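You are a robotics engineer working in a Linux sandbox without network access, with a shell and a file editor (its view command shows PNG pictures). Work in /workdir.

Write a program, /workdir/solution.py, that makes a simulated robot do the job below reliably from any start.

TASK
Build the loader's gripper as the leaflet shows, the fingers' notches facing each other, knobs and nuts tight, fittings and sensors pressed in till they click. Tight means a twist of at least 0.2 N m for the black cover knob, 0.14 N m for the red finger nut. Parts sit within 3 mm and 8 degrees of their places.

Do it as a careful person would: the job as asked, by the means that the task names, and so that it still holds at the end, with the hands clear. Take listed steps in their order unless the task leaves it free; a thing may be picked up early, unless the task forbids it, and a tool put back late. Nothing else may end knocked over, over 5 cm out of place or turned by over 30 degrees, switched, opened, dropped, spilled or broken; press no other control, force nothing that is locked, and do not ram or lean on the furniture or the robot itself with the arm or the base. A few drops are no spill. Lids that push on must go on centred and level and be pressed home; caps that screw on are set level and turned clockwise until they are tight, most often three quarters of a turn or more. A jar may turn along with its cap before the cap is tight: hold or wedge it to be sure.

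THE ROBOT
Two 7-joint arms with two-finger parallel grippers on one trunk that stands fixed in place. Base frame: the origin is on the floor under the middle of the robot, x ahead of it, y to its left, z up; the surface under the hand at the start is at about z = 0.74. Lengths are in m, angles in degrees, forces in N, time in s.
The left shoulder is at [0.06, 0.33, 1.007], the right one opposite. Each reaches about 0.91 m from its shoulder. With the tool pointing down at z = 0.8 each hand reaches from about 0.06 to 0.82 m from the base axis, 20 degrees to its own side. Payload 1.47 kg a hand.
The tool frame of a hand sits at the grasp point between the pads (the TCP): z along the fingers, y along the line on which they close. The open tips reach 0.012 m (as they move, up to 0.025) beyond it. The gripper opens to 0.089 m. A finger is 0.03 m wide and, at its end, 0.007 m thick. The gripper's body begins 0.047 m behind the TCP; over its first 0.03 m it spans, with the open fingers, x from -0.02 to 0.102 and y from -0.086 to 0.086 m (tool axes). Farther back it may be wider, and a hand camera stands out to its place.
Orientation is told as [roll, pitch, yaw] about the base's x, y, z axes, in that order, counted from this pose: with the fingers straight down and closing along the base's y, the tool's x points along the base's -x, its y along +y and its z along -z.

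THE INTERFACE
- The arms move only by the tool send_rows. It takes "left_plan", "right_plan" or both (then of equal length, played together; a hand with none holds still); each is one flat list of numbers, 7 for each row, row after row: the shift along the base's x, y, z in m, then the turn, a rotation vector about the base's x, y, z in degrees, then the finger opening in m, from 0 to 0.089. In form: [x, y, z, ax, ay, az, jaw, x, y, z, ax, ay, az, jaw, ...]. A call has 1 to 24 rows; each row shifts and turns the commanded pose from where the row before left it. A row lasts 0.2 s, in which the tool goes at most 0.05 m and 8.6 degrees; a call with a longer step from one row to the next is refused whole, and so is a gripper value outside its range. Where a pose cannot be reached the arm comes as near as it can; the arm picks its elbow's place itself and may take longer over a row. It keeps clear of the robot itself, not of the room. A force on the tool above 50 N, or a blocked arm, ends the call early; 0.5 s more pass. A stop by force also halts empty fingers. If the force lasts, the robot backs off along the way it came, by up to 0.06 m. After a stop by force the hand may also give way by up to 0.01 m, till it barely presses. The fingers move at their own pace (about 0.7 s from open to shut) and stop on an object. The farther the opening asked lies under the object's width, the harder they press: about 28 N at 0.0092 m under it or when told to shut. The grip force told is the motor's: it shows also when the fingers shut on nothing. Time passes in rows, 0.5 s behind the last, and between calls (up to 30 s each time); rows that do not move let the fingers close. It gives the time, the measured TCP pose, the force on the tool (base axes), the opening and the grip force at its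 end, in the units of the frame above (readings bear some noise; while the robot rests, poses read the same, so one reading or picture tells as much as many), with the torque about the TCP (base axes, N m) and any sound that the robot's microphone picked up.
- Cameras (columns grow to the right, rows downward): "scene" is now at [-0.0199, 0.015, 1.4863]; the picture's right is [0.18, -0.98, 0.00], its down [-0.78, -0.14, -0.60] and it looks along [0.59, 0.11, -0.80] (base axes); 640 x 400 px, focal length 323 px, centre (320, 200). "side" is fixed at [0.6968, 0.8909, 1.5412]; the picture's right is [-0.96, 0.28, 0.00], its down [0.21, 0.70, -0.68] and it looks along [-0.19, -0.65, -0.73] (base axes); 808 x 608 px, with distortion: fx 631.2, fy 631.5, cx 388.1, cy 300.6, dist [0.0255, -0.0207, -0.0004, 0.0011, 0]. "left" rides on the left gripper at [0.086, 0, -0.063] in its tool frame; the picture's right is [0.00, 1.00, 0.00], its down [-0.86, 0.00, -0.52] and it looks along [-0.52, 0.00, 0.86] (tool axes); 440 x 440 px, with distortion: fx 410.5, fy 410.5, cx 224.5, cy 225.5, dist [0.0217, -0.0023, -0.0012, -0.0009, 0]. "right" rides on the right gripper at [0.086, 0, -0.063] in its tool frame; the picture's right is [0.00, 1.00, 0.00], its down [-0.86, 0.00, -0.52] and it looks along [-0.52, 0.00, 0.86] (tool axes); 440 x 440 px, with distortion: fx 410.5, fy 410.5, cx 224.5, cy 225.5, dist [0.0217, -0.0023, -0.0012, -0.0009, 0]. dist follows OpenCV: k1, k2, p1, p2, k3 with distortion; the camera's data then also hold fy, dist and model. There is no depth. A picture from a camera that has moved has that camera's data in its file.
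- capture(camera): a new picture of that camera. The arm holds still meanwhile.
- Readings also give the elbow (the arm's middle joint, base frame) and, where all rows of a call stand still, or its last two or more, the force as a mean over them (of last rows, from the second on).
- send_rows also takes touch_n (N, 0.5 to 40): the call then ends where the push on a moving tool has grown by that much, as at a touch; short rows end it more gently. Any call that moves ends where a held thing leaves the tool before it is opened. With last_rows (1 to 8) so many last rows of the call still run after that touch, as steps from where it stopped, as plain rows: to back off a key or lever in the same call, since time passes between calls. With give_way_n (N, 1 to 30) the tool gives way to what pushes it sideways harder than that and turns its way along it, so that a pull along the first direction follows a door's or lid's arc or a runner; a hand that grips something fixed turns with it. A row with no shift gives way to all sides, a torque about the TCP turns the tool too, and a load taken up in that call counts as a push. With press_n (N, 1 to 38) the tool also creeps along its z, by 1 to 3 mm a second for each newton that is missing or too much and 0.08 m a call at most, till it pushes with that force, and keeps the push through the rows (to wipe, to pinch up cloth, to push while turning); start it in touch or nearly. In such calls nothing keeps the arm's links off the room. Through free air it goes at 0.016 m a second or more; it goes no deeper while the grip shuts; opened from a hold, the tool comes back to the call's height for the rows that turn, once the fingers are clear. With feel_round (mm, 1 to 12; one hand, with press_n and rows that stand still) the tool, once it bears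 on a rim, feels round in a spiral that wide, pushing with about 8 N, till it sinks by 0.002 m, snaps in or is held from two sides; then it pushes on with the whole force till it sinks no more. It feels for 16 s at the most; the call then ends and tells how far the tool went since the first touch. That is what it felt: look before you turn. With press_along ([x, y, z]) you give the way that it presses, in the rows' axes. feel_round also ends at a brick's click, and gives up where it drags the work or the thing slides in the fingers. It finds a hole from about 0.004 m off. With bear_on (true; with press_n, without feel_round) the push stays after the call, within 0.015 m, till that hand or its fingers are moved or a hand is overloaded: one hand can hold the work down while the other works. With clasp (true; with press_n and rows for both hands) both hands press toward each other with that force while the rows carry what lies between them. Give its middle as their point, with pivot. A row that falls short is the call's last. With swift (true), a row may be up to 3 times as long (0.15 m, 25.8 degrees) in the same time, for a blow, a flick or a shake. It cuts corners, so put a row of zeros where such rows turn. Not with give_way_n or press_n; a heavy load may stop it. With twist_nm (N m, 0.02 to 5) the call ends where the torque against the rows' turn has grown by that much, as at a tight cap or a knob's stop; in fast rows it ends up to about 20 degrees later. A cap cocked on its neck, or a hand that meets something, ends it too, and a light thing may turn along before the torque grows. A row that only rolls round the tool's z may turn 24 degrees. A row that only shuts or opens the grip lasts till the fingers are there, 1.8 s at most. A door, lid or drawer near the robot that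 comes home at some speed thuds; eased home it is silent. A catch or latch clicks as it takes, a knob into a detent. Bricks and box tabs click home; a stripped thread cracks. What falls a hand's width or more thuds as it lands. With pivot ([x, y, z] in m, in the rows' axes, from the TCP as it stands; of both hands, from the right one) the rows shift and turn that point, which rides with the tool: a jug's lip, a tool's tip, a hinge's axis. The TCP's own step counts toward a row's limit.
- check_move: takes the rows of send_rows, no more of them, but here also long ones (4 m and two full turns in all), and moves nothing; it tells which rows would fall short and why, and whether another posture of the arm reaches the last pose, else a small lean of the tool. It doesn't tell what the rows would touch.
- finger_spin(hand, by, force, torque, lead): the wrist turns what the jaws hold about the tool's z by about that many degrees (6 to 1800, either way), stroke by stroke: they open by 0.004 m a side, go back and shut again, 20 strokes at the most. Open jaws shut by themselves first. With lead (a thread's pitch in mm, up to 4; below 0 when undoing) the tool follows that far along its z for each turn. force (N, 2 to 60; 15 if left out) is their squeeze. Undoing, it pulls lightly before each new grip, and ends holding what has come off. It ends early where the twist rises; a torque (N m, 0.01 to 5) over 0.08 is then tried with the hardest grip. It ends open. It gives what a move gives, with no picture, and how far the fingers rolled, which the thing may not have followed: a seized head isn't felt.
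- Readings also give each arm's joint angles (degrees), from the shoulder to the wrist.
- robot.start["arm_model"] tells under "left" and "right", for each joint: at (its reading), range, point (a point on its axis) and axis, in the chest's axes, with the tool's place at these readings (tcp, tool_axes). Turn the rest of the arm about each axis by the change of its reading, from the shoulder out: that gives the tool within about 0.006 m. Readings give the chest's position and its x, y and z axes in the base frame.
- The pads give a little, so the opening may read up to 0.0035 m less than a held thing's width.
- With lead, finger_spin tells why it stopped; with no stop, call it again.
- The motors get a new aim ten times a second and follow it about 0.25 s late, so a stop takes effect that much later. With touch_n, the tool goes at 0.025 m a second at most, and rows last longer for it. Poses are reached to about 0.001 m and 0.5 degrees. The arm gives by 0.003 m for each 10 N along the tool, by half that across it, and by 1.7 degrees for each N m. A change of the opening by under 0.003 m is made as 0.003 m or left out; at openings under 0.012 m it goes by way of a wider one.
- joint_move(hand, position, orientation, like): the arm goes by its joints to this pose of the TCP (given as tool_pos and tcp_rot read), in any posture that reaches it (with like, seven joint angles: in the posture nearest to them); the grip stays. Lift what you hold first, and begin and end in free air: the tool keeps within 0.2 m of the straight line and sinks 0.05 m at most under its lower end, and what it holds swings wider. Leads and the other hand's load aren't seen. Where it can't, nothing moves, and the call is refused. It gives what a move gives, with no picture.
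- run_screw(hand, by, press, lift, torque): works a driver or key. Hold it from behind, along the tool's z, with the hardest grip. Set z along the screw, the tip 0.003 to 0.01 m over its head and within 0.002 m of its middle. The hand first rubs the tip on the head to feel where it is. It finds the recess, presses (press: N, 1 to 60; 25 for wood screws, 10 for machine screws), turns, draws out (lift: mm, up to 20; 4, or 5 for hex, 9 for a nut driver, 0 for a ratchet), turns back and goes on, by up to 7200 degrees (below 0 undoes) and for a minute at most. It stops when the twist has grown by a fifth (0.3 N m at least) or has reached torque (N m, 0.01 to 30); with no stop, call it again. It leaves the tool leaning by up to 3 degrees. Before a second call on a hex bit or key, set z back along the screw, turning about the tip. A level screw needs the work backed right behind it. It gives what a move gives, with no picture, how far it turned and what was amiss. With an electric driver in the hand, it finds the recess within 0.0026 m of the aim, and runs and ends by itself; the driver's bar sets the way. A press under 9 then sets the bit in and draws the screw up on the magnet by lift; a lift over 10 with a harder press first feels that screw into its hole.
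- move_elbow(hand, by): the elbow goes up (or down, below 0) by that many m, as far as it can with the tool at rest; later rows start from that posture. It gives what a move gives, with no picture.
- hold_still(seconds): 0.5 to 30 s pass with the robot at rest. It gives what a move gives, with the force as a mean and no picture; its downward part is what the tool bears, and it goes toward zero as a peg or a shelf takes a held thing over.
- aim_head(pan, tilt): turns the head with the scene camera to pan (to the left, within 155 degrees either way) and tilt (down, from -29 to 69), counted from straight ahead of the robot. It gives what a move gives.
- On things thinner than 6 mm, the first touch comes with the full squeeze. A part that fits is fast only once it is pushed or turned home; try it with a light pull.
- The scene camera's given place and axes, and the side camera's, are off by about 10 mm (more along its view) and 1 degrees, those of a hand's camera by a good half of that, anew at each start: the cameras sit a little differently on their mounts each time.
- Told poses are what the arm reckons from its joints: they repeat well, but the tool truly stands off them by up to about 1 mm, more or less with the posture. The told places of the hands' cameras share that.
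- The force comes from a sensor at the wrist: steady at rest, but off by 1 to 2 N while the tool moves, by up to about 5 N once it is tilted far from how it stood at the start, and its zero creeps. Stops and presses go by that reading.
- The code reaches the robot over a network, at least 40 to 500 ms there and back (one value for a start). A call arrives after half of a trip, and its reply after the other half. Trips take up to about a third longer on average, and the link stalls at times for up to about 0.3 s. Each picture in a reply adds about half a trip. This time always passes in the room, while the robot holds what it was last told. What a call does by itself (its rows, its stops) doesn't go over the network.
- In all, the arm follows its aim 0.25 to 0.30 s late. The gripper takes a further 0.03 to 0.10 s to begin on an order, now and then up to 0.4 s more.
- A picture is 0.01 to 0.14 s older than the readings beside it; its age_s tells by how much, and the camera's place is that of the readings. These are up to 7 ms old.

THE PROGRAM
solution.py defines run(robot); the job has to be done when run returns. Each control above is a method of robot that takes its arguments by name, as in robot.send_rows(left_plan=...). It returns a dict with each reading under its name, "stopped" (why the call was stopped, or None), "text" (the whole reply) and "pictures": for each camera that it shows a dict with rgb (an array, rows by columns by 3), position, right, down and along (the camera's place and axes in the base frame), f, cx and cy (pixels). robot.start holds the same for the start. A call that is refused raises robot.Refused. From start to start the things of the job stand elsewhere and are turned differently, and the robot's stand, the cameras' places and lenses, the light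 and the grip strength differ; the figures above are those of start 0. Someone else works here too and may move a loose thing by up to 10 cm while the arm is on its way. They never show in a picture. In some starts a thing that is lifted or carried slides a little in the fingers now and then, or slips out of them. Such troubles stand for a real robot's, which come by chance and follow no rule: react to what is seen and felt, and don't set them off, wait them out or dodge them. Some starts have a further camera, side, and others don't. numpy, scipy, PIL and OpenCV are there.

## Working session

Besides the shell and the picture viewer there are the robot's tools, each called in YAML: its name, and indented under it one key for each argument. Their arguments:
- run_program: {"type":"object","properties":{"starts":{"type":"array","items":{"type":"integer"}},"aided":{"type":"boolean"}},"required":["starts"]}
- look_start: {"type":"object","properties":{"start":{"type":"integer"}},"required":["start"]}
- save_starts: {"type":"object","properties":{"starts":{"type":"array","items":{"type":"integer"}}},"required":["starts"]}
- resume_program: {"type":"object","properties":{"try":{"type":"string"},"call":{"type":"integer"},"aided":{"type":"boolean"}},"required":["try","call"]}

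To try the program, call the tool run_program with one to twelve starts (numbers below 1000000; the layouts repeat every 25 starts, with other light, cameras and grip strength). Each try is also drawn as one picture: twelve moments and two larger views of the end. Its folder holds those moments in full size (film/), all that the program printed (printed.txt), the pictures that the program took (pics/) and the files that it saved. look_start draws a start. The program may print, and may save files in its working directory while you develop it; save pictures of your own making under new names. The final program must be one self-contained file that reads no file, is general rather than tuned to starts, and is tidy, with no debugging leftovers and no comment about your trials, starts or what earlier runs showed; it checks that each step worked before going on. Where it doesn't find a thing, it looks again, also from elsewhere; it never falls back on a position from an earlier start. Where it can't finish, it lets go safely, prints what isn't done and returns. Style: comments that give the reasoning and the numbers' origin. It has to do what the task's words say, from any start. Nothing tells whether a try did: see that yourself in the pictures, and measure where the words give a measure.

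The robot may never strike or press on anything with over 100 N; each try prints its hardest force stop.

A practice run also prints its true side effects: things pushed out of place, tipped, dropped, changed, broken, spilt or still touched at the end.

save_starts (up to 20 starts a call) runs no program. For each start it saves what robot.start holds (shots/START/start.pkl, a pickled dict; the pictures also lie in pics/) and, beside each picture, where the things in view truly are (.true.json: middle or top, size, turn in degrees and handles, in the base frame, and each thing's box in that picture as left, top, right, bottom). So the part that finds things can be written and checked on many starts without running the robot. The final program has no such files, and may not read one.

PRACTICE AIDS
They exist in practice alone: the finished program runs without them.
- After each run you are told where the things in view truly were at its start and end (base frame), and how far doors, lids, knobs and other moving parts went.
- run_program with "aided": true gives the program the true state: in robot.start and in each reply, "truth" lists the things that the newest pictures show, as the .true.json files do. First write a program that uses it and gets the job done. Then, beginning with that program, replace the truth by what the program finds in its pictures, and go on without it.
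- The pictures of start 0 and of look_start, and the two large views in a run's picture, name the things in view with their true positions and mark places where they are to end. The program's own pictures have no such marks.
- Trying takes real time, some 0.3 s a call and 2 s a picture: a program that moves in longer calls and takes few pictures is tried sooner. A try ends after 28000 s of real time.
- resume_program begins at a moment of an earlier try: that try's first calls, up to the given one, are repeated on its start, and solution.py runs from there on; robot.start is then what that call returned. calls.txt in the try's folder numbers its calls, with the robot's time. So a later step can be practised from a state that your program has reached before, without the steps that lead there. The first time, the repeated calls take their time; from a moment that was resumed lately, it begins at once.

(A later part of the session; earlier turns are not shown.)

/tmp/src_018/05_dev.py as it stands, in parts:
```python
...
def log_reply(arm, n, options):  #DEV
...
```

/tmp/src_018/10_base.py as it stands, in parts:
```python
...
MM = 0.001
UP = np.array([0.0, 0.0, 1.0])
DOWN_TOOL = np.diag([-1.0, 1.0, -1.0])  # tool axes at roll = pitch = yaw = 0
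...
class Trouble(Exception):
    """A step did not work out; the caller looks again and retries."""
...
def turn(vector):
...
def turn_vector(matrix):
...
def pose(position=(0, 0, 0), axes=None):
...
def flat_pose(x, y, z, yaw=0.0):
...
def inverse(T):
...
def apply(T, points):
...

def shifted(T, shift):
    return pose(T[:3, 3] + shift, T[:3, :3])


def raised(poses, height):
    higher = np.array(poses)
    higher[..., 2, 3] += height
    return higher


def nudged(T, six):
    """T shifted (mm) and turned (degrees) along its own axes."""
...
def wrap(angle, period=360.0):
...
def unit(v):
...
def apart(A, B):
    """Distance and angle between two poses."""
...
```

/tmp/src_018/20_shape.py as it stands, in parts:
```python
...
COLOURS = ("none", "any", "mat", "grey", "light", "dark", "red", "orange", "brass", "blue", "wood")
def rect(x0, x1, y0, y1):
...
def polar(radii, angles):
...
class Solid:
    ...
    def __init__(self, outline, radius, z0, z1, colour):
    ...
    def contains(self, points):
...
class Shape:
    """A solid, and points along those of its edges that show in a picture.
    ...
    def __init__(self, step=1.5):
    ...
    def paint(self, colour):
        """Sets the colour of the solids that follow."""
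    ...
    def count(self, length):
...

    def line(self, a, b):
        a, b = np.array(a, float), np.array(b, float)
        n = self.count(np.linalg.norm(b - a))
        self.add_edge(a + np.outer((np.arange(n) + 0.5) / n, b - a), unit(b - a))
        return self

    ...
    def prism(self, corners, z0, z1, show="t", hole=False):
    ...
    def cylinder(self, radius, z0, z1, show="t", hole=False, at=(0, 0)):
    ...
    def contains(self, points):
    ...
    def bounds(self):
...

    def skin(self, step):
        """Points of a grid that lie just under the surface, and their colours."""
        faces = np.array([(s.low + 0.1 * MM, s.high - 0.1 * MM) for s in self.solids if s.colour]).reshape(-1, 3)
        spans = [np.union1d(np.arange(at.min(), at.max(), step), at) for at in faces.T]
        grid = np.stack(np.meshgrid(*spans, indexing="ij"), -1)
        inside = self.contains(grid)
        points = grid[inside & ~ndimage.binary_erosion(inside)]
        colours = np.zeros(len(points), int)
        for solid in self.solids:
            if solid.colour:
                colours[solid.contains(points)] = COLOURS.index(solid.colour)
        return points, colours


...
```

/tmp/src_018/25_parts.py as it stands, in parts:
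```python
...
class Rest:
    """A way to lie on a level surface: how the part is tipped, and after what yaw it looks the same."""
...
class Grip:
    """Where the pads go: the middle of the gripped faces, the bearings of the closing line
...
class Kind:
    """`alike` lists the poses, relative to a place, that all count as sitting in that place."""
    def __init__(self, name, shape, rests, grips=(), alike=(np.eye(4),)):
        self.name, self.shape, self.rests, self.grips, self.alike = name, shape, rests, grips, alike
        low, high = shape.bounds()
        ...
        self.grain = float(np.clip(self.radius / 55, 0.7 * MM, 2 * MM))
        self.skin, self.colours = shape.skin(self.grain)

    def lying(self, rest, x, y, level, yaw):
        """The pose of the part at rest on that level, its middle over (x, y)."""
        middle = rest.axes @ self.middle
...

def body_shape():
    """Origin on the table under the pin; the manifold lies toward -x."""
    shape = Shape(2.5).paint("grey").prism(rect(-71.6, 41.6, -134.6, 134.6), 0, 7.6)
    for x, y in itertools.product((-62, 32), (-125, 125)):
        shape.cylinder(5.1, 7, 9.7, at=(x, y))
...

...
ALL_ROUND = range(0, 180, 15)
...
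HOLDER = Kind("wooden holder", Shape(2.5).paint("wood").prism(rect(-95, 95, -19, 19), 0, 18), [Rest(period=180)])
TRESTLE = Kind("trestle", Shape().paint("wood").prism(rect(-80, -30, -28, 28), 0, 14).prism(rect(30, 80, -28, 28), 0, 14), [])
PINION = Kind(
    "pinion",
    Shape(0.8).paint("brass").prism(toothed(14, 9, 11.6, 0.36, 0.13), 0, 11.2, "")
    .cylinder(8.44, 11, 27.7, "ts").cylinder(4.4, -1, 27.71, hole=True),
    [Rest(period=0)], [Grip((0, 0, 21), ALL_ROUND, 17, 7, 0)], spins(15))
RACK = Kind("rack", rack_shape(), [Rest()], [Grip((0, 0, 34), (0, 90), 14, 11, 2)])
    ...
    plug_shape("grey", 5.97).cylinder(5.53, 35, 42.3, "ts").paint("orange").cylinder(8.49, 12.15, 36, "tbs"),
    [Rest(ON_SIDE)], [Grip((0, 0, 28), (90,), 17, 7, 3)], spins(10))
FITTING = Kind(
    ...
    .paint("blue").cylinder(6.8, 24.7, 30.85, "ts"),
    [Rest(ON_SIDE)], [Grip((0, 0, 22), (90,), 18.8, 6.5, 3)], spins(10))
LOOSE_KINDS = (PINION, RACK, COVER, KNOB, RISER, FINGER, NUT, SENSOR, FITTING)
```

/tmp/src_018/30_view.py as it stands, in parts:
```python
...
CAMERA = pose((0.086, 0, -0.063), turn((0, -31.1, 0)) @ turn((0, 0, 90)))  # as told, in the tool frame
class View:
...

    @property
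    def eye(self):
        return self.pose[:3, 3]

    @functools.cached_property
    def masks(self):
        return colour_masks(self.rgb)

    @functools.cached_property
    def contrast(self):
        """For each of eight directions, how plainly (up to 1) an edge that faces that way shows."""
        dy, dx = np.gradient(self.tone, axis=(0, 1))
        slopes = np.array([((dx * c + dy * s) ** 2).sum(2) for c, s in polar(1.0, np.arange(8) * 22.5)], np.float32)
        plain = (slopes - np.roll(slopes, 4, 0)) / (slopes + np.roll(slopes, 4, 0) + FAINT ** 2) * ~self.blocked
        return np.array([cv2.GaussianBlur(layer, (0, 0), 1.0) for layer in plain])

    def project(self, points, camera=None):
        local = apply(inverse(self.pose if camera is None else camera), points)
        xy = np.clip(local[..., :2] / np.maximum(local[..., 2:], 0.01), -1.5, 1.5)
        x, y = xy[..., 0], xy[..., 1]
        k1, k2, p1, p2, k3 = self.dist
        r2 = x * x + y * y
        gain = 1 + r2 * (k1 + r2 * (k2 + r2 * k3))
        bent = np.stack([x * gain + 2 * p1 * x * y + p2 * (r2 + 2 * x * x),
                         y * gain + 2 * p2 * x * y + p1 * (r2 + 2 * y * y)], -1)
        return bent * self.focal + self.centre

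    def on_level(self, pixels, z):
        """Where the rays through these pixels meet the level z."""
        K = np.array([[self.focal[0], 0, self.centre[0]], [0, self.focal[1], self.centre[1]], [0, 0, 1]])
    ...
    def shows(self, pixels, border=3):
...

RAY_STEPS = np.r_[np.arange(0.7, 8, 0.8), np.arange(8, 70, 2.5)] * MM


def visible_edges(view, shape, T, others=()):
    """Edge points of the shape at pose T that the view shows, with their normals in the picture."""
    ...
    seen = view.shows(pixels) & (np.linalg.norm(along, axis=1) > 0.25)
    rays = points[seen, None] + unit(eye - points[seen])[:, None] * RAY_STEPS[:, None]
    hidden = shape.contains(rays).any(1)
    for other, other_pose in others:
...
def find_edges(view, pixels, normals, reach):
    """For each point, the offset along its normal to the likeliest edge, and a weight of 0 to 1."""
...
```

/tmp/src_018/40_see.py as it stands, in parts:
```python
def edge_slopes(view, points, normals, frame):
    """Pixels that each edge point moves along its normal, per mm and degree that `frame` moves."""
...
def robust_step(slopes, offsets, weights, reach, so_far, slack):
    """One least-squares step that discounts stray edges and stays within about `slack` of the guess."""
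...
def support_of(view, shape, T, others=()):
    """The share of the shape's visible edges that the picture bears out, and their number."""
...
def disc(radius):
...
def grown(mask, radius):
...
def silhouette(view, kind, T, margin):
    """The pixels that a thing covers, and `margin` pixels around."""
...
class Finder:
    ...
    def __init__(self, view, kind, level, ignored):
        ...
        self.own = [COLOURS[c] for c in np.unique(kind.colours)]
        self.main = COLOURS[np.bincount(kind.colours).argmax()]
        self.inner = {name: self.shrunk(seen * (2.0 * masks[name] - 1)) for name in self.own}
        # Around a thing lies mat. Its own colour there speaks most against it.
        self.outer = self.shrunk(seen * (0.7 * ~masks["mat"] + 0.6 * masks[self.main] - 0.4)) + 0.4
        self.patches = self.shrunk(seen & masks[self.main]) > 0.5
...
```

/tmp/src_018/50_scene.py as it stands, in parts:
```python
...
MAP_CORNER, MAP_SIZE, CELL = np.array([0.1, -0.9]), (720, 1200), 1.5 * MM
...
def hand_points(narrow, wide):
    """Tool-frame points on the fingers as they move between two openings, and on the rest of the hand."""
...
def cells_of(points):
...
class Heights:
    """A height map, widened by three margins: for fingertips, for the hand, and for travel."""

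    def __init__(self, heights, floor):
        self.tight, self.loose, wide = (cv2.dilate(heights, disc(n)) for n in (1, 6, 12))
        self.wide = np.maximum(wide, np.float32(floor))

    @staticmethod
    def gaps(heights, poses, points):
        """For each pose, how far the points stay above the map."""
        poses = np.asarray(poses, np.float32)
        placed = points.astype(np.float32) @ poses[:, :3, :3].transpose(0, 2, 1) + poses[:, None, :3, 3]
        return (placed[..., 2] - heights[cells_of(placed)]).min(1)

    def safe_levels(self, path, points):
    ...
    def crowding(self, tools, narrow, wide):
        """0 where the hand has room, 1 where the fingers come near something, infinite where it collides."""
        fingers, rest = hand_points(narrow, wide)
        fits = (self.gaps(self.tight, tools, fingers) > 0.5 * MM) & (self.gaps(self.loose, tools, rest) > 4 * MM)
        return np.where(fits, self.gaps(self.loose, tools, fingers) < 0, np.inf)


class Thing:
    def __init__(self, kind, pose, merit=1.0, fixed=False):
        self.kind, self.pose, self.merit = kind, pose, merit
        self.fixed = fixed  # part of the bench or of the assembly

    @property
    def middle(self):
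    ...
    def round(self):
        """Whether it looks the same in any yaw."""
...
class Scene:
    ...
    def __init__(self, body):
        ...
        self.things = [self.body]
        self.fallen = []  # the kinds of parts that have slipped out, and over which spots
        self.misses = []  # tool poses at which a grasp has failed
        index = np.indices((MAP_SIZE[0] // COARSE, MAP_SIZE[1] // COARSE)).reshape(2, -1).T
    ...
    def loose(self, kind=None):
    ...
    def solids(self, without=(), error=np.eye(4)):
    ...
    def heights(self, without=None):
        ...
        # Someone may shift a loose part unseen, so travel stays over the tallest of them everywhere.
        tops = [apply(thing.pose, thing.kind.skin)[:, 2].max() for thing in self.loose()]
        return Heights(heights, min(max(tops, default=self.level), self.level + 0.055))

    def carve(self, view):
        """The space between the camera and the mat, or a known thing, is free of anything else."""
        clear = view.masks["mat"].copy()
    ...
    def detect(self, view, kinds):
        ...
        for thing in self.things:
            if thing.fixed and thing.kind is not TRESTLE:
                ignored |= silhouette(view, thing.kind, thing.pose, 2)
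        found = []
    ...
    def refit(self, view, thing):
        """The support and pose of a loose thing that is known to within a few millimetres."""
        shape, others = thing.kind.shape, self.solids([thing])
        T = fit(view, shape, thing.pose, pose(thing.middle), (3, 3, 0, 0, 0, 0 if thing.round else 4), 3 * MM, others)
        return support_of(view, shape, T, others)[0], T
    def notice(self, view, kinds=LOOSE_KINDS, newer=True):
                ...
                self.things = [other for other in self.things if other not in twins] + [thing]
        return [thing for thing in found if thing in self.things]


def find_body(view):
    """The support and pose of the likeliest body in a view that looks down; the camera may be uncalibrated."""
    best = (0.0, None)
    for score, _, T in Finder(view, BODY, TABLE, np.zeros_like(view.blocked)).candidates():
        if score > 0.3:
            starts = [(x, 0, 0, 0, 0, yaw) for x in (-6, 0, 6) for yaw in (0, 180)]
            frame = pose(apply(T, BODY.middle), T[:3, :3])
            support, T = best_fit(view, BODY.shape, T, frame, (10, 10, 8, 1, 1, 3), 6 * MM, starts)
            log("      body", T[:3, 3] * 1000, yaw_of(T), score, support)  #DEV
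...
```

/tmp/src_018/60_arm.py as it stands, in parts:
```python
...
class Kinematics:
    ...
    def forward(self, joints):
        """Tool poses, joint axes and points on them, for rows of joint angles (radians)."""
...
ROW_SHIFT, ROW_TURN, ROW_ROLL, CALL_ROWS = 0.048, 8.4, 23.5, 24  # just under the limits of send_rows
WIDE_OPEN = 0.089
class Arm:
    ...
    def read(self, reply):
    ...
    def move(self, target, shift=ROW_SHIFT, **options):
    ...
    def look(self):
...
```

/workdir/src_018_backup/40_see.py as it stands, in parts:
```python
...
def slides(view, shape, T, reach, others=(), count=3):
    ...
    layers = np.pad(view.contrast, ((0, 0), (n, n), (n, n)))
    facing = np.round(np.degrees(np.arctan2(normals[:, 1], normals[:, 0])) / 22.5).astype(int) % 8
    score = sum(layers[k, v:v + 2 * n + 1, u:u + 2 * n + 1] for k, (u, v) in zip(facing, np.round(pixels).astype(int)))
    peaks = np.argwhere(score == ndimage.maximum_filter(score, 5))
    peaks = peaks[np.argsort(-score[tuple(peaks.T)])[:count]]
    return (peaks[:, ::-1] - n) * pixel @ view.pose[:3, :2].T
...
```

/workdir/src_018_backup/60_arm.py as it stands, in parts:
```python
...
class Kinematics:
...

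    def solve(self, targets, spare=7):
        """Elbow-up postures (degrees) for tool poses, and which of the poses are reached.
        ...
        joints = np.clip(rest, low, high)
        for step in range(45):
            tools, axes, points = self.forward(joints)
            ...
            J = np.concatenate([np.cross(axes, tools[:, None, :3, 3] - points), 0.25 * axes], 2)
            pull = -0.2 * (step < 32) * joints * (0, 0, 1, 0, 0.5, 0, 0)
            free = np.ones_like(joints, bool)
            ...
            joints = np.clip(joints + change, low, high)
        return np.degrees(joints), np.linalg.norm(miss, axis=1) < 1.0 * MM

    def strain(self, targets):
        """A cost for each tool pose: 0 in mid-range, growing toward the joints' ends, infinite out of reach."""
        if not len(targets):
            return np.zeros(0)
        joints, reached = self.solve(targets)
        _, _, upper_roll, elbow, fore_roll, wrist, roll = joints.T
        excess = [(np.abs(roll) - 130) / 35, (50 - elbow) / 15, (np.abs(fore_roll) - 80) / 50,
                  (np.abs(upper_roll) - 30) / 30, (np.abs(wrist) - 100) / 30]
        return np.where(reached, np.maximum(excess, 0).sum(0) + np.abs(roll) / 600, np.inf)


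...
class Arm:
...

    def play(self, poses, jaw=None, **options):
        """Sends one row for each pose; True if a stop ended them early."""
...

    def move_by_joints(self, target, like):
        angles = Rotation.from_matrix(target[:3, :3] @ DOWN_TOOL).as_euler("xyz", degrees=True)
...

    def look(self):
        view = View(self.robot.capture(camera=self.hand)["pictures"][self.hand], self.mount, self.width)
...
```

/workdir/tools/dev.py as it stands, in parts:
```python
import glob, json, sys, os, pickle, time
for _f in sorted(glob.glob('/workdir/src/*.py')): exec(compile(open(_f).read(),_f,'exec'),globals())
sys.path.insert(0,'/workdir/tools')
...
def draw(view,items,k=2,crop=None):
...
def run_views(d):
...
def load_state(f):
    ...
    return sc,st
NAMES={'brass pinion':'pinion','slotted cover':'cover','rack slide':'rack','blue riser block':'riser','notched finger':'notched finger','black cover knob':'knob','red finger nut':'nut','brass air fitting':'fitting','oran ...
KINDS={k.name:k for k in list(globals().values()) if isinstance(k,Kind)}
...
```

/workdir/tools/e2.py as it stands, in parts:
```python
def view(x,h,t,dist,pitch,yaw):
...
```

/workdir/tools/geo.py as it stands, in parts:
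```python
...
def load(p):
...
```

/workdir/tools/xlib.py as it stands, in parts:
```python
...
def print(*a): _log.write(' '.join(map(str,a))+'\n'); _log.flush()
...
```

View /workdir/v/a.png

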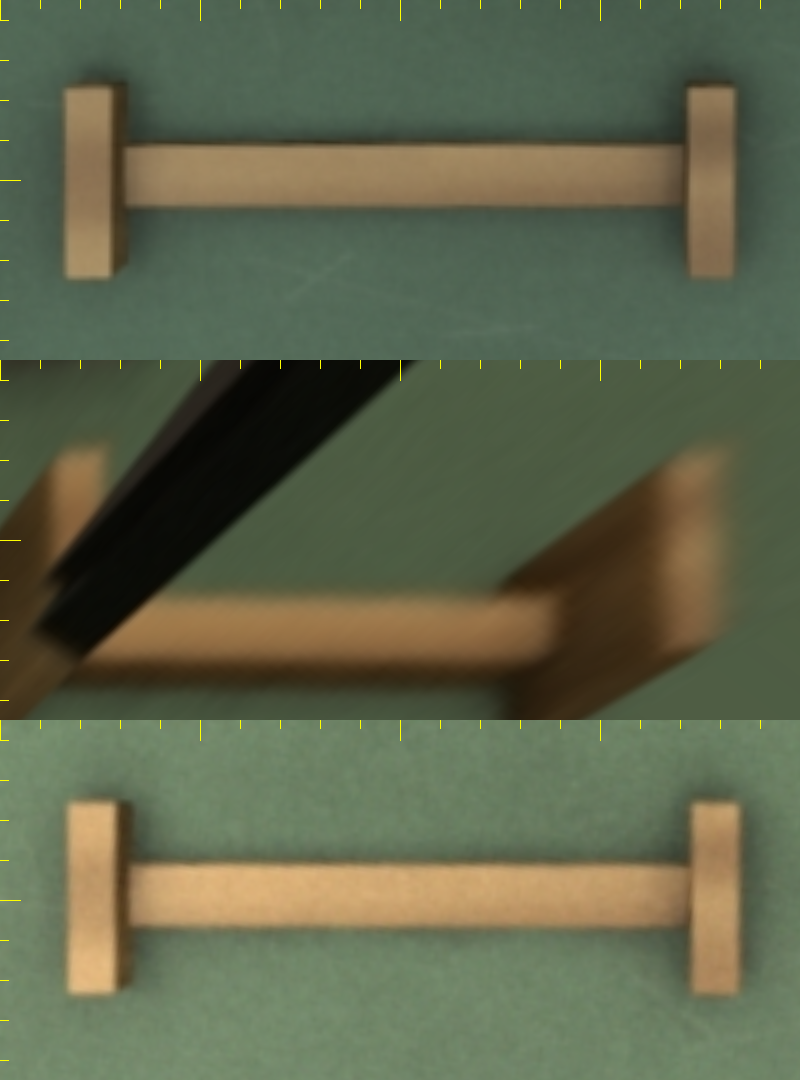

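```bash
cd /workdir && cat > /tmp/p.py <<'E'
import re
def sub(f, old, new, count=1):
    s=open('/workdir/src/'+f).read()
    assert s.count(old)>=1, (f, old[:80])
    assert count==0 or s.count(old)==count, (f, s.count(old), old[:80])
    open('/workdir/src/'+f,'w').write(s.replace(old,new))
def between(f, start, end, new):
    s=open('/workdir/src/'+f).read()
    assert s.count(start)==1, (f, s.count(start), start)
    i=s.index(start); j=s.index(end,i+len(start)) if end else len(s)
    open('/workdir/src/'+f,'w').write(s[:i]+new+s[j:])
E
cp /tmp/p.py tools/p.py
cat > /tmp/e1.py <<'E'
exec(open('/workdir/tools/p.py').read())
# ---- shapes
sub('20_shape.py', '''    def skin(self, step):''', '''    def with_all_edges(self):
        """The same solid for a part that may lie any way up."""
        twin, (low, high) = Shape(self.step), self.bounds()
        for solid in self.solids:
            z0, z1 = max(solid.low[2], low[2] - 0.01 * MM) / MM, min(solid.high[2], high[2] + 0.01 * MM) / MM
            hole = not solid.colour
            show = "tb" if hole or len(solid.outline) > 8 else "tbs"
            if solid.radius is None:
                twin.prism(solid.outline / MM, z0, z1, show, hole)
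            else:
                twin.cylinder(solid.radius / MM, z0, z1, show, hole, solid.outline / MM)
        return twin

    def skin(self, step):''')
sub('25_parts.py', '''TRESTLE = Kind("trestle", Shape().paint("wood").prism(rect(-80, -30, -28, 28), 0, 14).prism(rect(30, 80, -28, 28), 0, 14), [])
''', '''TRESTLE = Kind(
    "trestle",
    Shape(2.0).paint("wood").prism(rect(-84, -72, -24, 24), 0, 14).prism(rect(72, 84, -24, 24), 0, 14)
    .prism(rect(-72, 72, -8, 8), 0, 4),
    [Rest(period=180)])
''')
sub('25_parts.py', '[Grip((0, 0, 28), (90,), 17, 7, 3)]', '[Grip((0, 0, 28), ALL_ROUND, 17, 7, 3)]')
sub('25_parts.py', '[Grip((0, 0, 22), (90,), 18.8, 6.5, 3)]', '[Grip((0, 0, 22), ALL_ROUND, 18.8, 6.5, 3)]')
sub('25_parts.py', '''LOOSE_KINDS = (PINION''', '''WOODEN_KINDS = (HOLDER, TRESTLE)
LOOSE_KINDS = (PINION''')
sub('25_parts.py', '''        self.skin, self.colours = shape.skin(self.grain)
''', '''        self.skin, self.colours = shape.skin(self.grain)
        self.main_colour = COLOURS[np.bincount(self.colours).argmax()]
        self.tumbled_shape = shape.with_all_edges()
''')
sub('25_parts.py', '''

def body_shape():''', '''
    def tipped(self, ups):
        """For directions in the part's frame that point up: by how much it is tipped from its usual rest."""
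        usual = np.array([alike[:3, :3] @ self.rests[0].axes[2] for alike in self.alike])
        return np.degrees(np.arccos(np.clip(ups @ usual.T, -1, 1).max(-1)))


def body_shape():''')
sub('40_see.py', '''        self.main = COLOURS[np.bincount(kind.colours).argmax()]
''', '')
sub('40_see.py', 'masks[self.main]', 'masks[kind.main_colour]', 2)
sub('30_view.py', '''    rays = points[seen, None] + unit(eye - points[seen])[:, None] * RAY_STEPS[:, None]
''', '''    rays = rays_to(eye, points[seen])
''')
sub('30_view.py', '''def visible_edges(''', '''def rays_to(eye, points):
    return points[:, None] + unit(eye - points)[:, None] * RAY_STEPS[:, None]


def visible_edges(''')

# ---- scene
sub('50_scene.py', '''    def __init__(self, heights, floor):
        self.tight, self.loose, wide = (cv2.dilate(heights, disc(n)) for n in (1, 6, 12))
''', '''    def __init__(self, heights, floor):
        self.exact = cv2.morphologyEx(heights, cv2.MORPH_CLOSE, np.ones((3, 3), np.uint8))  # fills gaps in the skins
        self.tight, self.loose, wide = (cv2.dilate(self.exact, disc(n)) for n in (1, 6, 12))
''')
sub('50_scene.py', '''        fingers, rest = hand_points(narrow, wide)
        fits = (self.gaps(self.tight, tools, fingers) > 0.5 * MM) & (self.gaps(self.loose, tools, rest) > 4 * MM)
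        return np.where(fits, self.gaps(self.loose, tools, fingers) < 0, np.inf)
''', '''        fingers, rest = hand_points(narrow, wide)
        fits = (self.gaps(self.tight, tools, fingers) > 0.5 * MM) & (self.gaps(self.loose, tools, rest) > 4 * MM)
        return np.where(fits, self.gaps(self.loose, tools, fingers) < 0, np.inf)

    def room(self, level):
        """A map of the distance to the nearest thing that stands on the mat."""
        return cv2.distanceTransform((self.tight < level + MM).astype(np.uint8), cv2.DIST_L2, 5) * CELL
''')
sub('50_scene.py', '''        poses = np.asarray(poses, np.float32)
        placed = points.astype(np.float32) @ poses[:, :3, :3].transpose(0, 2, 1) + poses[:, None, :3, 3]
        return (placed[..., 2] - heights[cells_of(placed)]).min(1)
''', '''        poses, gaps = np.asarray(poses, np.float32), [np.zeros(0)]
        for first in range(0, len(poses), 500):
            placed = apply_each(poses[first:first + 500], points.astype(np.float32))
            gaps.append((placed[..., 2] - heights[cells_of(placed)]).min(1))
        return np.concatenate(gaps)
''')
sub('10_base.py', '''def shifted(T, shift):''', '''def apply_each(poses, points):
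    """The points under each of many poses."""
    return points @ poses[:, :3, :3].transpose(0, 2, 1) + poses[:, None, :3, 3]


def shifted(T, shift):''')
sub('10_base.py', '''def raised(poses, height):
    higher = np.array(poses)
    higher[..., 2, 3] += height
    return higher
''', '''def raised(poses, height):
    higher = np.array(poses, float)
    higher[..., 2, 3] += height
    return higher
''')
sub('50_scene.py', '''    def __init__(self, kind, pose, merit=1.0, fixed=False):
        self.kind, self.pose, self.merit = kind, pose, merit
        self.fixed = fixed  # part of the bench or of the assembly
''', '''    def __init__(self, kind, pose, merit=1.0, fixed=False, tumbled=False):
        self.kind, self.pose, self.merit = kind, pose, merit
        self.fixed = fixed  # part of the bench or of the assembly
        self.tumbled = tumbled  # not in its usual rest on the mat
        self.shape = kind.tumbled_shape if tumbled else kind.shape
''')
sub('50_scene.py', '''        self.fallen = []  # the kinds of parts that have slipped out, and over which spots
''', '''        self.lost = None  # a part that is out of hand, as a Thing at the pose last known
''')
sub('50_scene.py', '''        tops = [apply(thing.pose, thing.kind.skin)[:, 2].max() for thing in self.loose()]
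        return Heights(heights, min(max(tops, default=self.level), self.level + 0.055))
''', '''        tops = [apply(thing.pose, thing.kind.skin)[:, 2].max() for thing in self.loose()]
        floor = min(max(tops, default=self.level), self.level + 0.055)
        # A part that has not been found yet may lie on top of the assembly, which is 0.1 m high.
        return Heights(heights, self.level + 0.13 if self.lost and self.lost not in self.things else floor)
''')
sub('50_scene.py', '''            if thing.fixed and thing.kind is not TRESTLE:
''', '''            if thing.fixed or thing.kind not in kinds:
''')
sub('50_scene.py', '''        shape, others = thing.kind.shape, self.solids([thing])
''', '''        shape, others = thing.shape, self.solids([thing])
''')
sub('50_scene.py', '''        return [thing for thing in found if thing in self.things]
''', '''        return [thing for thing in found if thing in self.things]

    def strays(self, view, kind):
        """Spots where the view shows enough of a kind's colour that no known thing accounts for."""
        stray = view.masks[kind.main_colour] & ~view.blocked
        for thing in self.things:
            stray &= ~silhouette(view, thing.kind, thing.pose, 4)
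        _, _, stats, centres = cv2.connectedComponentsWithStats(stray.astype(np.uint8))
        areas = stats[1:, cv2.CC_STAT_AREA] * ((view.eye[2] - self.level) / view.focal[0] / kind.radius) ** 2
        return [view.on_level(centre, self.level + 0.01)[0] for centre in centres[1:][(areas > 0.3) & (areas < 3)]]
''')

# ---- arm
between('60_arm.py', '    def solve(self, targets, spare=7):', '        for step in range(45):', '''    def elbow_up(self, targets):
        """Rough postures (radians) for tool poses, with the arm in an upright plane."""
        reach = targets[:, :3, 3] - self.shoulder
        bearing = np.arctan2(reach[:, 1], reach[:, 0])
        heading = np.arctan2(-targets[:, 0, 1], targets[:, 1, 1])  # where the hand camera's side faces
        joints = np.tile([0.0, 0.4, 0.0, 1.8, 0.0, 0.6, 0.0], (len(targets), 1))
        joints[:, 0] = self.sense * bearing
        joints[:, 6] = -self.sense * wrap(heading + np.pi - bearing, 2 * np.pi)
        return joints

    def solve(self, targets, spare=7, near=None):
        """Postures (degrees) for tool poses, elbow up or `near` the given ones, and how far each falls short.

        Each joint keeps `spare` degrees more from its ends, so that corrections remain possible.
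        """
        targets = np.array(targets)
        low, high = self.limits + np.radians(3 + spare) * np.array([[1], [-1]])
        low[3] = np.radians(28 + spare)  # at 23 the elbow is straight
        joints = np.clip(self.elbow_up(targets) if near is None else np.radians(near), low, high)
''')
sub('60_arm.py', 'pull = -0.2 * (step < 32) * joints', 'pull = -0.2 * (step < 32 and near is None) * joints')
between('60_arm.py', '        return np.degrees(joints), np.linalg.norm(miss, axis=1) < 1.0 * MM', '        _, _, upper_roll', '''        return np.degrees(joints), np.linalg.norm(miss, axis=1)

    def strain(self, targets, headroom=0.0, spare=7):
        """A cost for each tool pose: 0 in mid-range, growing toward the joints' ends, and
        infinite if the pose, or that `headroom` higher, is out of reach."""
        if not len(targets):
            return np.zeros(0)
        joints, short = self.solve(targets, spare)
        reached = short < MM
        if headroom and reached.any():
            reached[reached] = self.solve(raised(targets, headroom)[reached], spare)[1] < MM
''')
between('60_arm.py', '    def play(self, poses, jaw=None, **options):', '    def line(self', '''    @property
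    def gripping(self):
        """Whether something keeps the fingers wider than they are told."""
        return self.width > self.jaw + 2.5 * MM

    def arrive(self, reply, aim):
        """Takes in the reply to a move toward `aim`; True if a stop ended it early."""
        self.read(reply)
        self.aim = aim  #DEV
        log_reply(self, *self.note)  #DEV
        self.aim = self.tool if reply["stopped"] else aim
        if self.load and not self.gripping:
            raise Trouble(f"the {self.load.kind.name} slipped out of the fingers")
        return bool(reply["stopped"])

    def play(self, poses, jaw=None, **options):
        """Sends one row for each pose; True if a stop ended them early."""
        self.jaw = self.jaw if jaw is None else float(np.clip(jaw, 0, WIDE_OPEN))
        for first in range(0, len(poses), CALL_ROWS):
            plan, last = [], self.aim
            for T in poses[first:first + CALL_ROWS]:
                plan += [*(T[:3, 3] - last[:3, 3]), *turn_vector(T[:3, :3] @ last[:3, :3].T), self.jaw]
                last = T
            self.note = (len(plan) // 7, options)  #DEV
            if self.arrive(self.robot.send_rows(**{f"{self.hand}_plan": [float(v) for v in plan]}, **options), last):
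                return True
        return False

''')
between('60_arm.py', '    def move_by_joints(self, target, like):', '    def look(self):', '''    def expect(self, target):
        if self.reply["stopped"]:
            raise Trouble(f"the {self.hand} arm was stopped: {self.reply['stopped']}")
        if apart(self.tool, target)[0] > 6 * MM:
            raise Trouble(f"the {self.hand} arm fell short")

    def follow(self, path, jaw=None, shift=ROW_SHIFT):
        """Follows a path through free air in as few rows as their limits allow."""
        fine, last = [], self.aim
        for T in path:
            fine += self.line(last, T, shift / 4, ROW_TURN / 4)
            last = T
        rows = [self.aim]
        for T, following in zip(fine, fine[1:]):
            distance, angle = apart(rows[-1], following)
            if distance > shift or angle > ROW_TURN:
                rows.append(T)
        self.play(rows[1:] + [last], jaw)
        self.expect(last)

    def move_by_joints(self, target, like):
        """False if the robot refuses the move."""
        angles = Rotation.from_matrix(target[:3, :3] @ DOWN_TOOL).as_euler("xyz", degrees=True)
        try:
            reply = self.robot.joint_move(hand=self.hand, position=(target[:3, 3] - self.offset).tolist(),
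                                          orientation=angles.tolist(), like=like.tolist())
        except self.robot.Refused:  #FINAL
        except self.robot.Refused as e:  #DEV
            log("joint_move refused", self.hand, target[:3, 3], angles, like, e)  #DEV
            return False
        self.note = ("joints", like.round())  #DEV
        self.arrive(reply, target)
        self.expect(target)
        return True

    def follow_postures(self, path, postures):
        """Follows a path by the joints, in legs that stay within 5 mm of it. In rows the arm picks
        its own posture, and may flip its wrist or its elbow on the way."""
        def probes(joints):
            return apply_each(self.kinematics.forward(np.radians(joints))[0], np.array([(0, 0, 0), CAMERA[:3, 3]]))

        wanted, start = probes(postures), 0
        while start < len(path) - 1:
            for end in range(len(path) - 1, start, -1):
                straight = probes(np.linspace(postures[start], postures[end], 4 * (end - start) + 1))
                misses = np.linalg.norm(wanted[start:end + 1, None] - straight, axis=3).max(2).min(1)
                if misses.max() < 5 * MM:
                    break
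            if not self.move_by_joints(path[end], postures[end]):
                self.follow(path[start + 1:end + 1], shift=0.03)
            start = end

''')
E
python3 /tmp/e1.py && echo ok
```

```text
ok
```

```bash
cd /workdir && cat > src/55_hunt.py <<'E'


# --------------------------------------------------------------------------
# Finding a part that has fallen: it may lie any way up, on the mat or on the assembly
# --------------------------------------------------------------------------

def spread_directions(count):
    """Unit vectors spread evenly over the sphere, a golden angle apart."""
    z = (2 * np.arange(count) + 1) / count - 1
    return np.c_[polar(np.sqrt(1 - z * z), np.arange(count) * 137.5), z]


SIGHT_LINES = spread_directions(150)


@functools.cache
def aspects(kind):
    """For each line of sight: samples of the edges and faces that show, and how much of each there is."""
    shape, table = kind.tumbled_shape, []
    for line in SIGHT_LINES:
        eye = kind.middle + 0.25 * line
        points, tangents = shape.edges(eye)
        lengths = np.cumsum(np.linalg.norm(np.cross(tangents, line), axis=1) * ~shape.contains(rays_to(eye, points)).any(1))
        edges = np.searchsorted(lengths, (np.arange(72) + 0.5) / 72 * lengths[-1])
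        nearest_first = np.argsort(-kind.skin @ line)
        across = np.round(kind.skin[nearest_first] @ np.linalg.svd([line])[2][1:].T / (2 * kind.grain))
        front = nearest_first[np.unique(across @ (1, 1000), return_index=True)[1]]
        faces = front[np.random.default_rng(0).permutation(len(front))[:48]]
        table.append((points[edges], tangents[edges], lengths[-1], kind.skin[faces], kind.colours[faces], len(front)))
    points, tangents, lengths, faces, colours, areas = map(np.array, zip(*table))
    return points, tangents, lengths / lengths.mean(), faces, colours, areas / areas.mean()


class Evidence:
    """What a view shows of a kind's colours and of edges, apart from the known things."""

    def __init__(self, scene, kind, view):
        self.view, self.kind, masks = view, kind, view.masks
        # Distance in whole mm, with the colour in its last digits, so that one minimum finds both.
        nearest = np.full(view.blocked.shape, 1e6, np.float32)
        known_edges = np.zeros(view.contrast.shape, bool)
        for thing in scene.things:
            points = apply(thing.pose, thing.kind.skin)
            pixels = np.round(view.project(points)).astype(int)
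            shown = view.shows(pixels, 0)
            coded = np.round(np.linalg.norm(points - view.eye, axis=1) / MM) * 100 + thing.kind.colours
            np.minimum.at(nearest, tuple(pixels[shown].T[::-1]), coded[shown].astype(np.float32))
            if shown.any():
                _, _, pixels, normals = visible_edges(view, thing.shape, thing.pose, scene.solids([thing]))
                for side in (-1, 0, 1):
                    known_edges[((facing(normals) + side) % 8, *np.round(pixels).astype(int).T[::-1])] = True
        distance, known = np.divmod(cv2.erode(nearest, disc(2)).astype(int), 100)
        self.depth = np.where(view.blocked, 0, distance * MM)
        self.depth[[0, -1]] = self.depth[:, [0, -1]] = 0  # points outside the picture count as hidden

        self.colours = np.zeros((len(COLOURS), *known.shape), np.float32)
        for index in np.unique(kind.colours):
            name = COLOURS[index]
            own = masks["grey" if name == "light" else name]  # metal is light only where it faces up
            expected = (known == index) | (known == COLOURS.index("grey")) & (name in ("light", "dark"))
            self.colours[index] = np.where(own, ~grown(expected, 2), np.where(masks["mat"], -1.0, -0.6))

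        sharp = view.contrast.clip(0) * np.array([~grown(layer, 2) for layer in known_edges])
        self.edges = {spread: np.array([cv2.GaussianBlur(cv2.dilate(layer, disc(spread)), (0, 0), 0.3 + 0.7 * spread)
                                        for layer in sharp]) for spread in (0, 1, 3)}

    def lookup(self, points):
        """The points' pixels, their rows and columns, and which of the points nothing known hides."""
        pixels = self.view.project(points)
        u, v = np.moveaxis(np.clip(np.round(pixels).astype(int), 0, np.array(self.depth.shape[::-1]) - 1), -1, 0)
        return pixels, v, u, np.linalg.norm(points - self.view.eye, axis=-1) < self.depth[v, u] + 5 * MM

    def promise(self, points):
        """Up to 1 where the kind's colour shows around a point, down to -1 over the bare mat."""
        size = self.kind.radius * self.view.focal[0] / np.linalg.norm(points.mean(0) - self.view.eye)
        _, v, u, shown = self.lookup(points)
        return cv2.GaussianBlur(self.colours[COLOURS.index(self.kind.main_colour)], (0, 0), 0.25 * size)[v, u] * shown

    def scores(self, poses, spread):
        """How well the view bears out the part at each pose, its edges to within `spread` pixels."""
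        eyes = np.einsum("nji,nj->ni", poses[:, :3, :3], self.view.eye - poses[:, :3, 3]) - self.kind.middle
        which = (eyes @ SIGHT_LINES.T).argmax(1)
        points, tangents, lengths, faces, colours, areas = (column[which] for column in aspects(self.kind))
        pixels, v, u, shown = self.lookup(apply_each(poses, points))
        along = self.view.project(apply_each(poses, points + tangents * MM)) - pixels
        outline = ((self.edges[spread][facing(along[..., ::-1] * (1, -1)), v, u] - 0.2) * shown).mean(1)
        _, v, u, shown = self.lookup(apply_each(poses, faces))
        return 2 * outline * lengths + 0.7 * (self.colours[colours, v, u] * shown).mean(1) * areas


class Hunt:
    """Scatters guesses of a lost part's pose and lets the best of them climb, in several views at once."""

    def __init__(self, scene, kind, views):
        self.kind, self.views, self.others = kind, views, scene.solids()
        self.heights = scene.heights().exact
        self.evidence = [Evidence(scene, kind, view) for view in views]
        self.random = np.random.default_rng(0)

    def scores(self, poses, spread):
        return np.concatenate([np.mean([evidence.scores(poses[first:first + 2000], spread) for evidence in self.evidence], 0)
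                               for first in range(0, len(poses), 2000)])

    def placed(self, middles, axes):
        poses = np.tile(np.eye(4), (len(axes), 1, 1))
        poses[:, :3, :3], poses[:, :3, 3] = axes, middles - axes @ self.kind.middle
        return poses

    def guesses(self, last, reach, count=6000):
        """Poses that rest on the map: as the part was last known, in its usual rest, and any way up."""
        spots = last.middle + self.random.uniform(-reach, reach, (20 * count, 3))
        spots[:, 2] = self.heights[cells_of(spots)] + 8 * MM
        odds = np.exp(4 * np.mean([evidence.promise(spots) for evidence in self.evidence], 0))
        spots = np.r_[last.middle + self.random.normal(0, 0.012, (count, 3)),
                      self.random.choice(spots, 3 * count, p=odds / odds.sum())]
        yaws = turn(np.outer(self.random.uniform(0, 360, count), UP))
        axes = np.r_[np.tile(last.pose[:3, :3], (2 * count, 1, 1)), yaws @ self.kind.rests[0].axes]
        axes = turn(self.random.normal(0, 1, (len(axes), 3)) * self.random.uniform(0, 25, (len(axes), 1))) @ axes
        poses = self.placed(spots, np.r_[axes, Rotation.from_quat(self.random.normal(0, 1, (count, 4))).as_matrix()])
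        return raised(poses, -Heights.gaps(self.heights, poses, self.kind.skin[::len(self.kind.skin) // 150]))

    def climb(self, poses, step, spread, tries):
        """Moves each pose to the best of some tries that shift its rim by about `step`; gives the scores too."""
        noise = self.random.normal(0, 0.6, (len(poses), tries, 6)) * step
        noise[:, 0] = 0
        noise, poses = noise.reshape(-1, 6), np.repeat(poses, tries, 0)
        middles = apply_each(poses, self.kind.middle[None])[:, 0] + noise[:, :3]
        poses = self.placed(middles, turn(np.degrees(1.5 * noise[:, 3:] / self.kind.radius)) @ poses[:, :3, :3])
        scores = self.scores(poses, spread).reshape(-1, tries)
        return poses[np.arange(len(scores)) * tries + scores.argmax(1)], scores.max(1)

    def polish(self, T):
        for reach in (4, 3, 2, 2, 1.5, 1.5):
            frame, rows = pose(apply(T, self.kind.middle)), []
            for view in self.views:
                _, points, pixels, normals = visible_edges(view, self.kind.tumbled_shape, T, self.others)
                rows.append((edge_slopes(view, apply(T, points), normals, frame), *find_edges(view, pixels, normals, reach)))
            step = robust_step(*map(np.concatenate, zip(*rows)), reach, np.zeros(6), np.array([2.0, 2, 2, 5, 5, 5]))
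            T = nudged(frame, step) @ inverse(frame) @ T
        return T

    def find(self, last, reach):
        """The likeliest pose within `reach` of where the part was last known, as a Thing."""
        poses = self.guesses(last, reach)
        scores = self.scores(poses, 3)
        for count, step, spread in ((500, 6, 3), (300, 5, 3), (200, 4, 3), (120, 3, 3), (80, 2, 1), (40, 1.5, 1), (16, 1, 1)):
            poses = poses[np.argsort(-scores)[:count]]
            for _ in range(3):
                poses, scores = self.climb(poses, step * MM, spread, 10 + 600 // count)
        poses = np.r_[poses, [self.polish(T) for T in poses]]
        scores = self.scores(poses, 0)
        return Thing(self.kind, poses[scores.argmax()], scores.max(), tumbled=True)
E
cat > /tmp/e2.py <<'E'
exec(open('/workdir/tools/p.py').read())
sub('30_view.py', '''    facing = np.round(np.degrees(np.arctan2(normals[:, 1], normals[:, 0])) / 22.5).astype(int) % 8
    score = sum(layers[k, v:v + 2 * n + 1, u:u + 2 * n + 1] for k, (u, v) in zip(facing, np.round(pixels).astype(int)))
''', '''    score = sum(layers[k, v:v + 2 * n + 1, u:u + 2 * n + 1]
                for k, (u, v) in zip(facing(normals), np.round(pixels).astype(int)))
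''')
sub('30_view.py', '''RAY_STEPS =''', '''def facing(normals):
    """Which layer of a view's contrast belongs to each edge normal."""
    return np.round(np.degrees(np.arctan2(normals[..., 1], normals[..., 0])) / 22.5).astype(int) % 8


RAY_STEPS =''')
E
python3 /tmp/e2.py
cat > /tmp/h.py <<'E'
exec(open('tools/dev.py').read())
# offline: parts that sit in the assembly, taken out of the known scene
d='runs/018_start19'; V=run_views(d); ims=[]
for st,name in ((3,'rack'),(4,'cover'),(6,'knob'),(8,'riser'),(10,'notched finger'),(12,'nut')):
    sc,S=load_state(f'{d}/state{st}.z'); sc.lost=None
    t=[t for t in sc.things if t.fixed and t.kind.name==name][-1]; sc.things.remove(t)
    _,S2=load_state(f'{d}/state{st+1}.z')
    vs=[v for v in V if S['call']<=v.number<=S['call']+14 and v.shows(v.project(t.middle))][:3]
    t0=time.time(); last=Thing(t.kind,shifted(t.pose@flat_pose(0,0,0,15),(0.02,0.01,0.03)))
    f=Hunt(sc,t.kind,vs).find(last,0.1)
    print(name,len(vs),round(time.time()-t0,1),f.merit,(f.middle-t.middle)*1000,t.kind.tipped(f.pose[2,:3]),[support_of(v,f.shape,f.pose,sc.solids())[0].round(2) for v in vs])
    ims.append(draw(vs[0],[(f.shape,f.pose,sc.solids())],1))
cv2.imwrite('v/a.png',np.vstack([np.hstack(ims[:3]),np.hstack(ims[3:])]))
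E
python3 /tmp/h.py
```

```text
Traceback (most recent call last):
  File "/tmp/e2.py", line 2, in <module>
    sub('30_view.py', '''    facing = np.round(np.degrees(np.arctan2(normals[:, 1], normals[:, 0])) / 22.5).astype(int) % 8
    ~~~^^^^^^^^^^^^^^^^^^^^^^^^^^^^^^^^^^^^^^^^^^^^^^^^^^^^^^^^^^^^^^^^^^^^^^^^^^^^^^^^^^^^^^^^^^^^^^^^^^^^^^^^^^^^^^^^^^^^
  File "<string>", line 4, in sub
AssertionError: ('30_view.py', '    facing = np.round(np.degrees(np.arctan2(normals[:, 1], normals[:, 0])) / 22.')
Traceback (most recent call last):
  File "/tmp/h.py", line 1, in <module>
    exec(open('tools/dev.py').read())
    ~~~~^^^^^^^^^^^^^^^^^^^^^^^^^^^^^
  File "<string>", line 2, in <module>
  File "/workdir/src/60_arm.py", line 190
    except self.robot.Refused as e:  #DEV
    ^^^^^^
IndentationError: expected an indented block after 'except' statement on line 189
```

```bash
cd /workdir && sed -i "s|exec(compile(open(_f).read(),_f,'exec'),globals())|exec(compile(''.join('\\\\n' if l.rstrip().endswith('#FINAL') else l for l in open(_f)),_f,'exec'),globals())|" tools/dev.py && head -3 tools/dev.py && sed -i "0,/30_view.py/s//40_see.py/" /tmp/e2.py && python3 /tmp/e2.py && python3 /tmp/h.py
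```

```text
import glob, json, sys, os, pickle, time
for _f in sorted(glob.glob('/workdir/src/*.py')): exec(compile(''.join('\n' if l.rstrip().endswith('#FINAL') else l for l in open(_f)),_f,'exec'),globals())
sys.path.insert(0,'/workdir/tools')
rack 2 4.3 0.2974889464855127 [ 0.762  2.903 -2.312] 1.2338156016621253 [np.float64(0.58), np.float64(0.35)]
cover 1 2.3 0.24170324861746362 [0.772 0.528 1.921] 6.895863373623309 [np.float64(0.78)]
knob 1 2.4 1.0785231883437612 [-1.376 -3.902 -4.7  ] 1.9317186116699723 [np.float64(0.68)]
riser 1 2.4 1.0898947320878882 [ 1.054 -2.075 -2.858] 8.566532011940701 [np.float64(0.59)]
notched finger 2 4.9 0.5533891106770845 [-0.454  0.382  0.059] 1.7890574779374648 [np.float64(0.74), np.float64(0.7)]
nut 1 2.5 1.4639690046225895 [0.777 0.616 1.776] 1.1179046320923491 [np.float64(0.66)]
```

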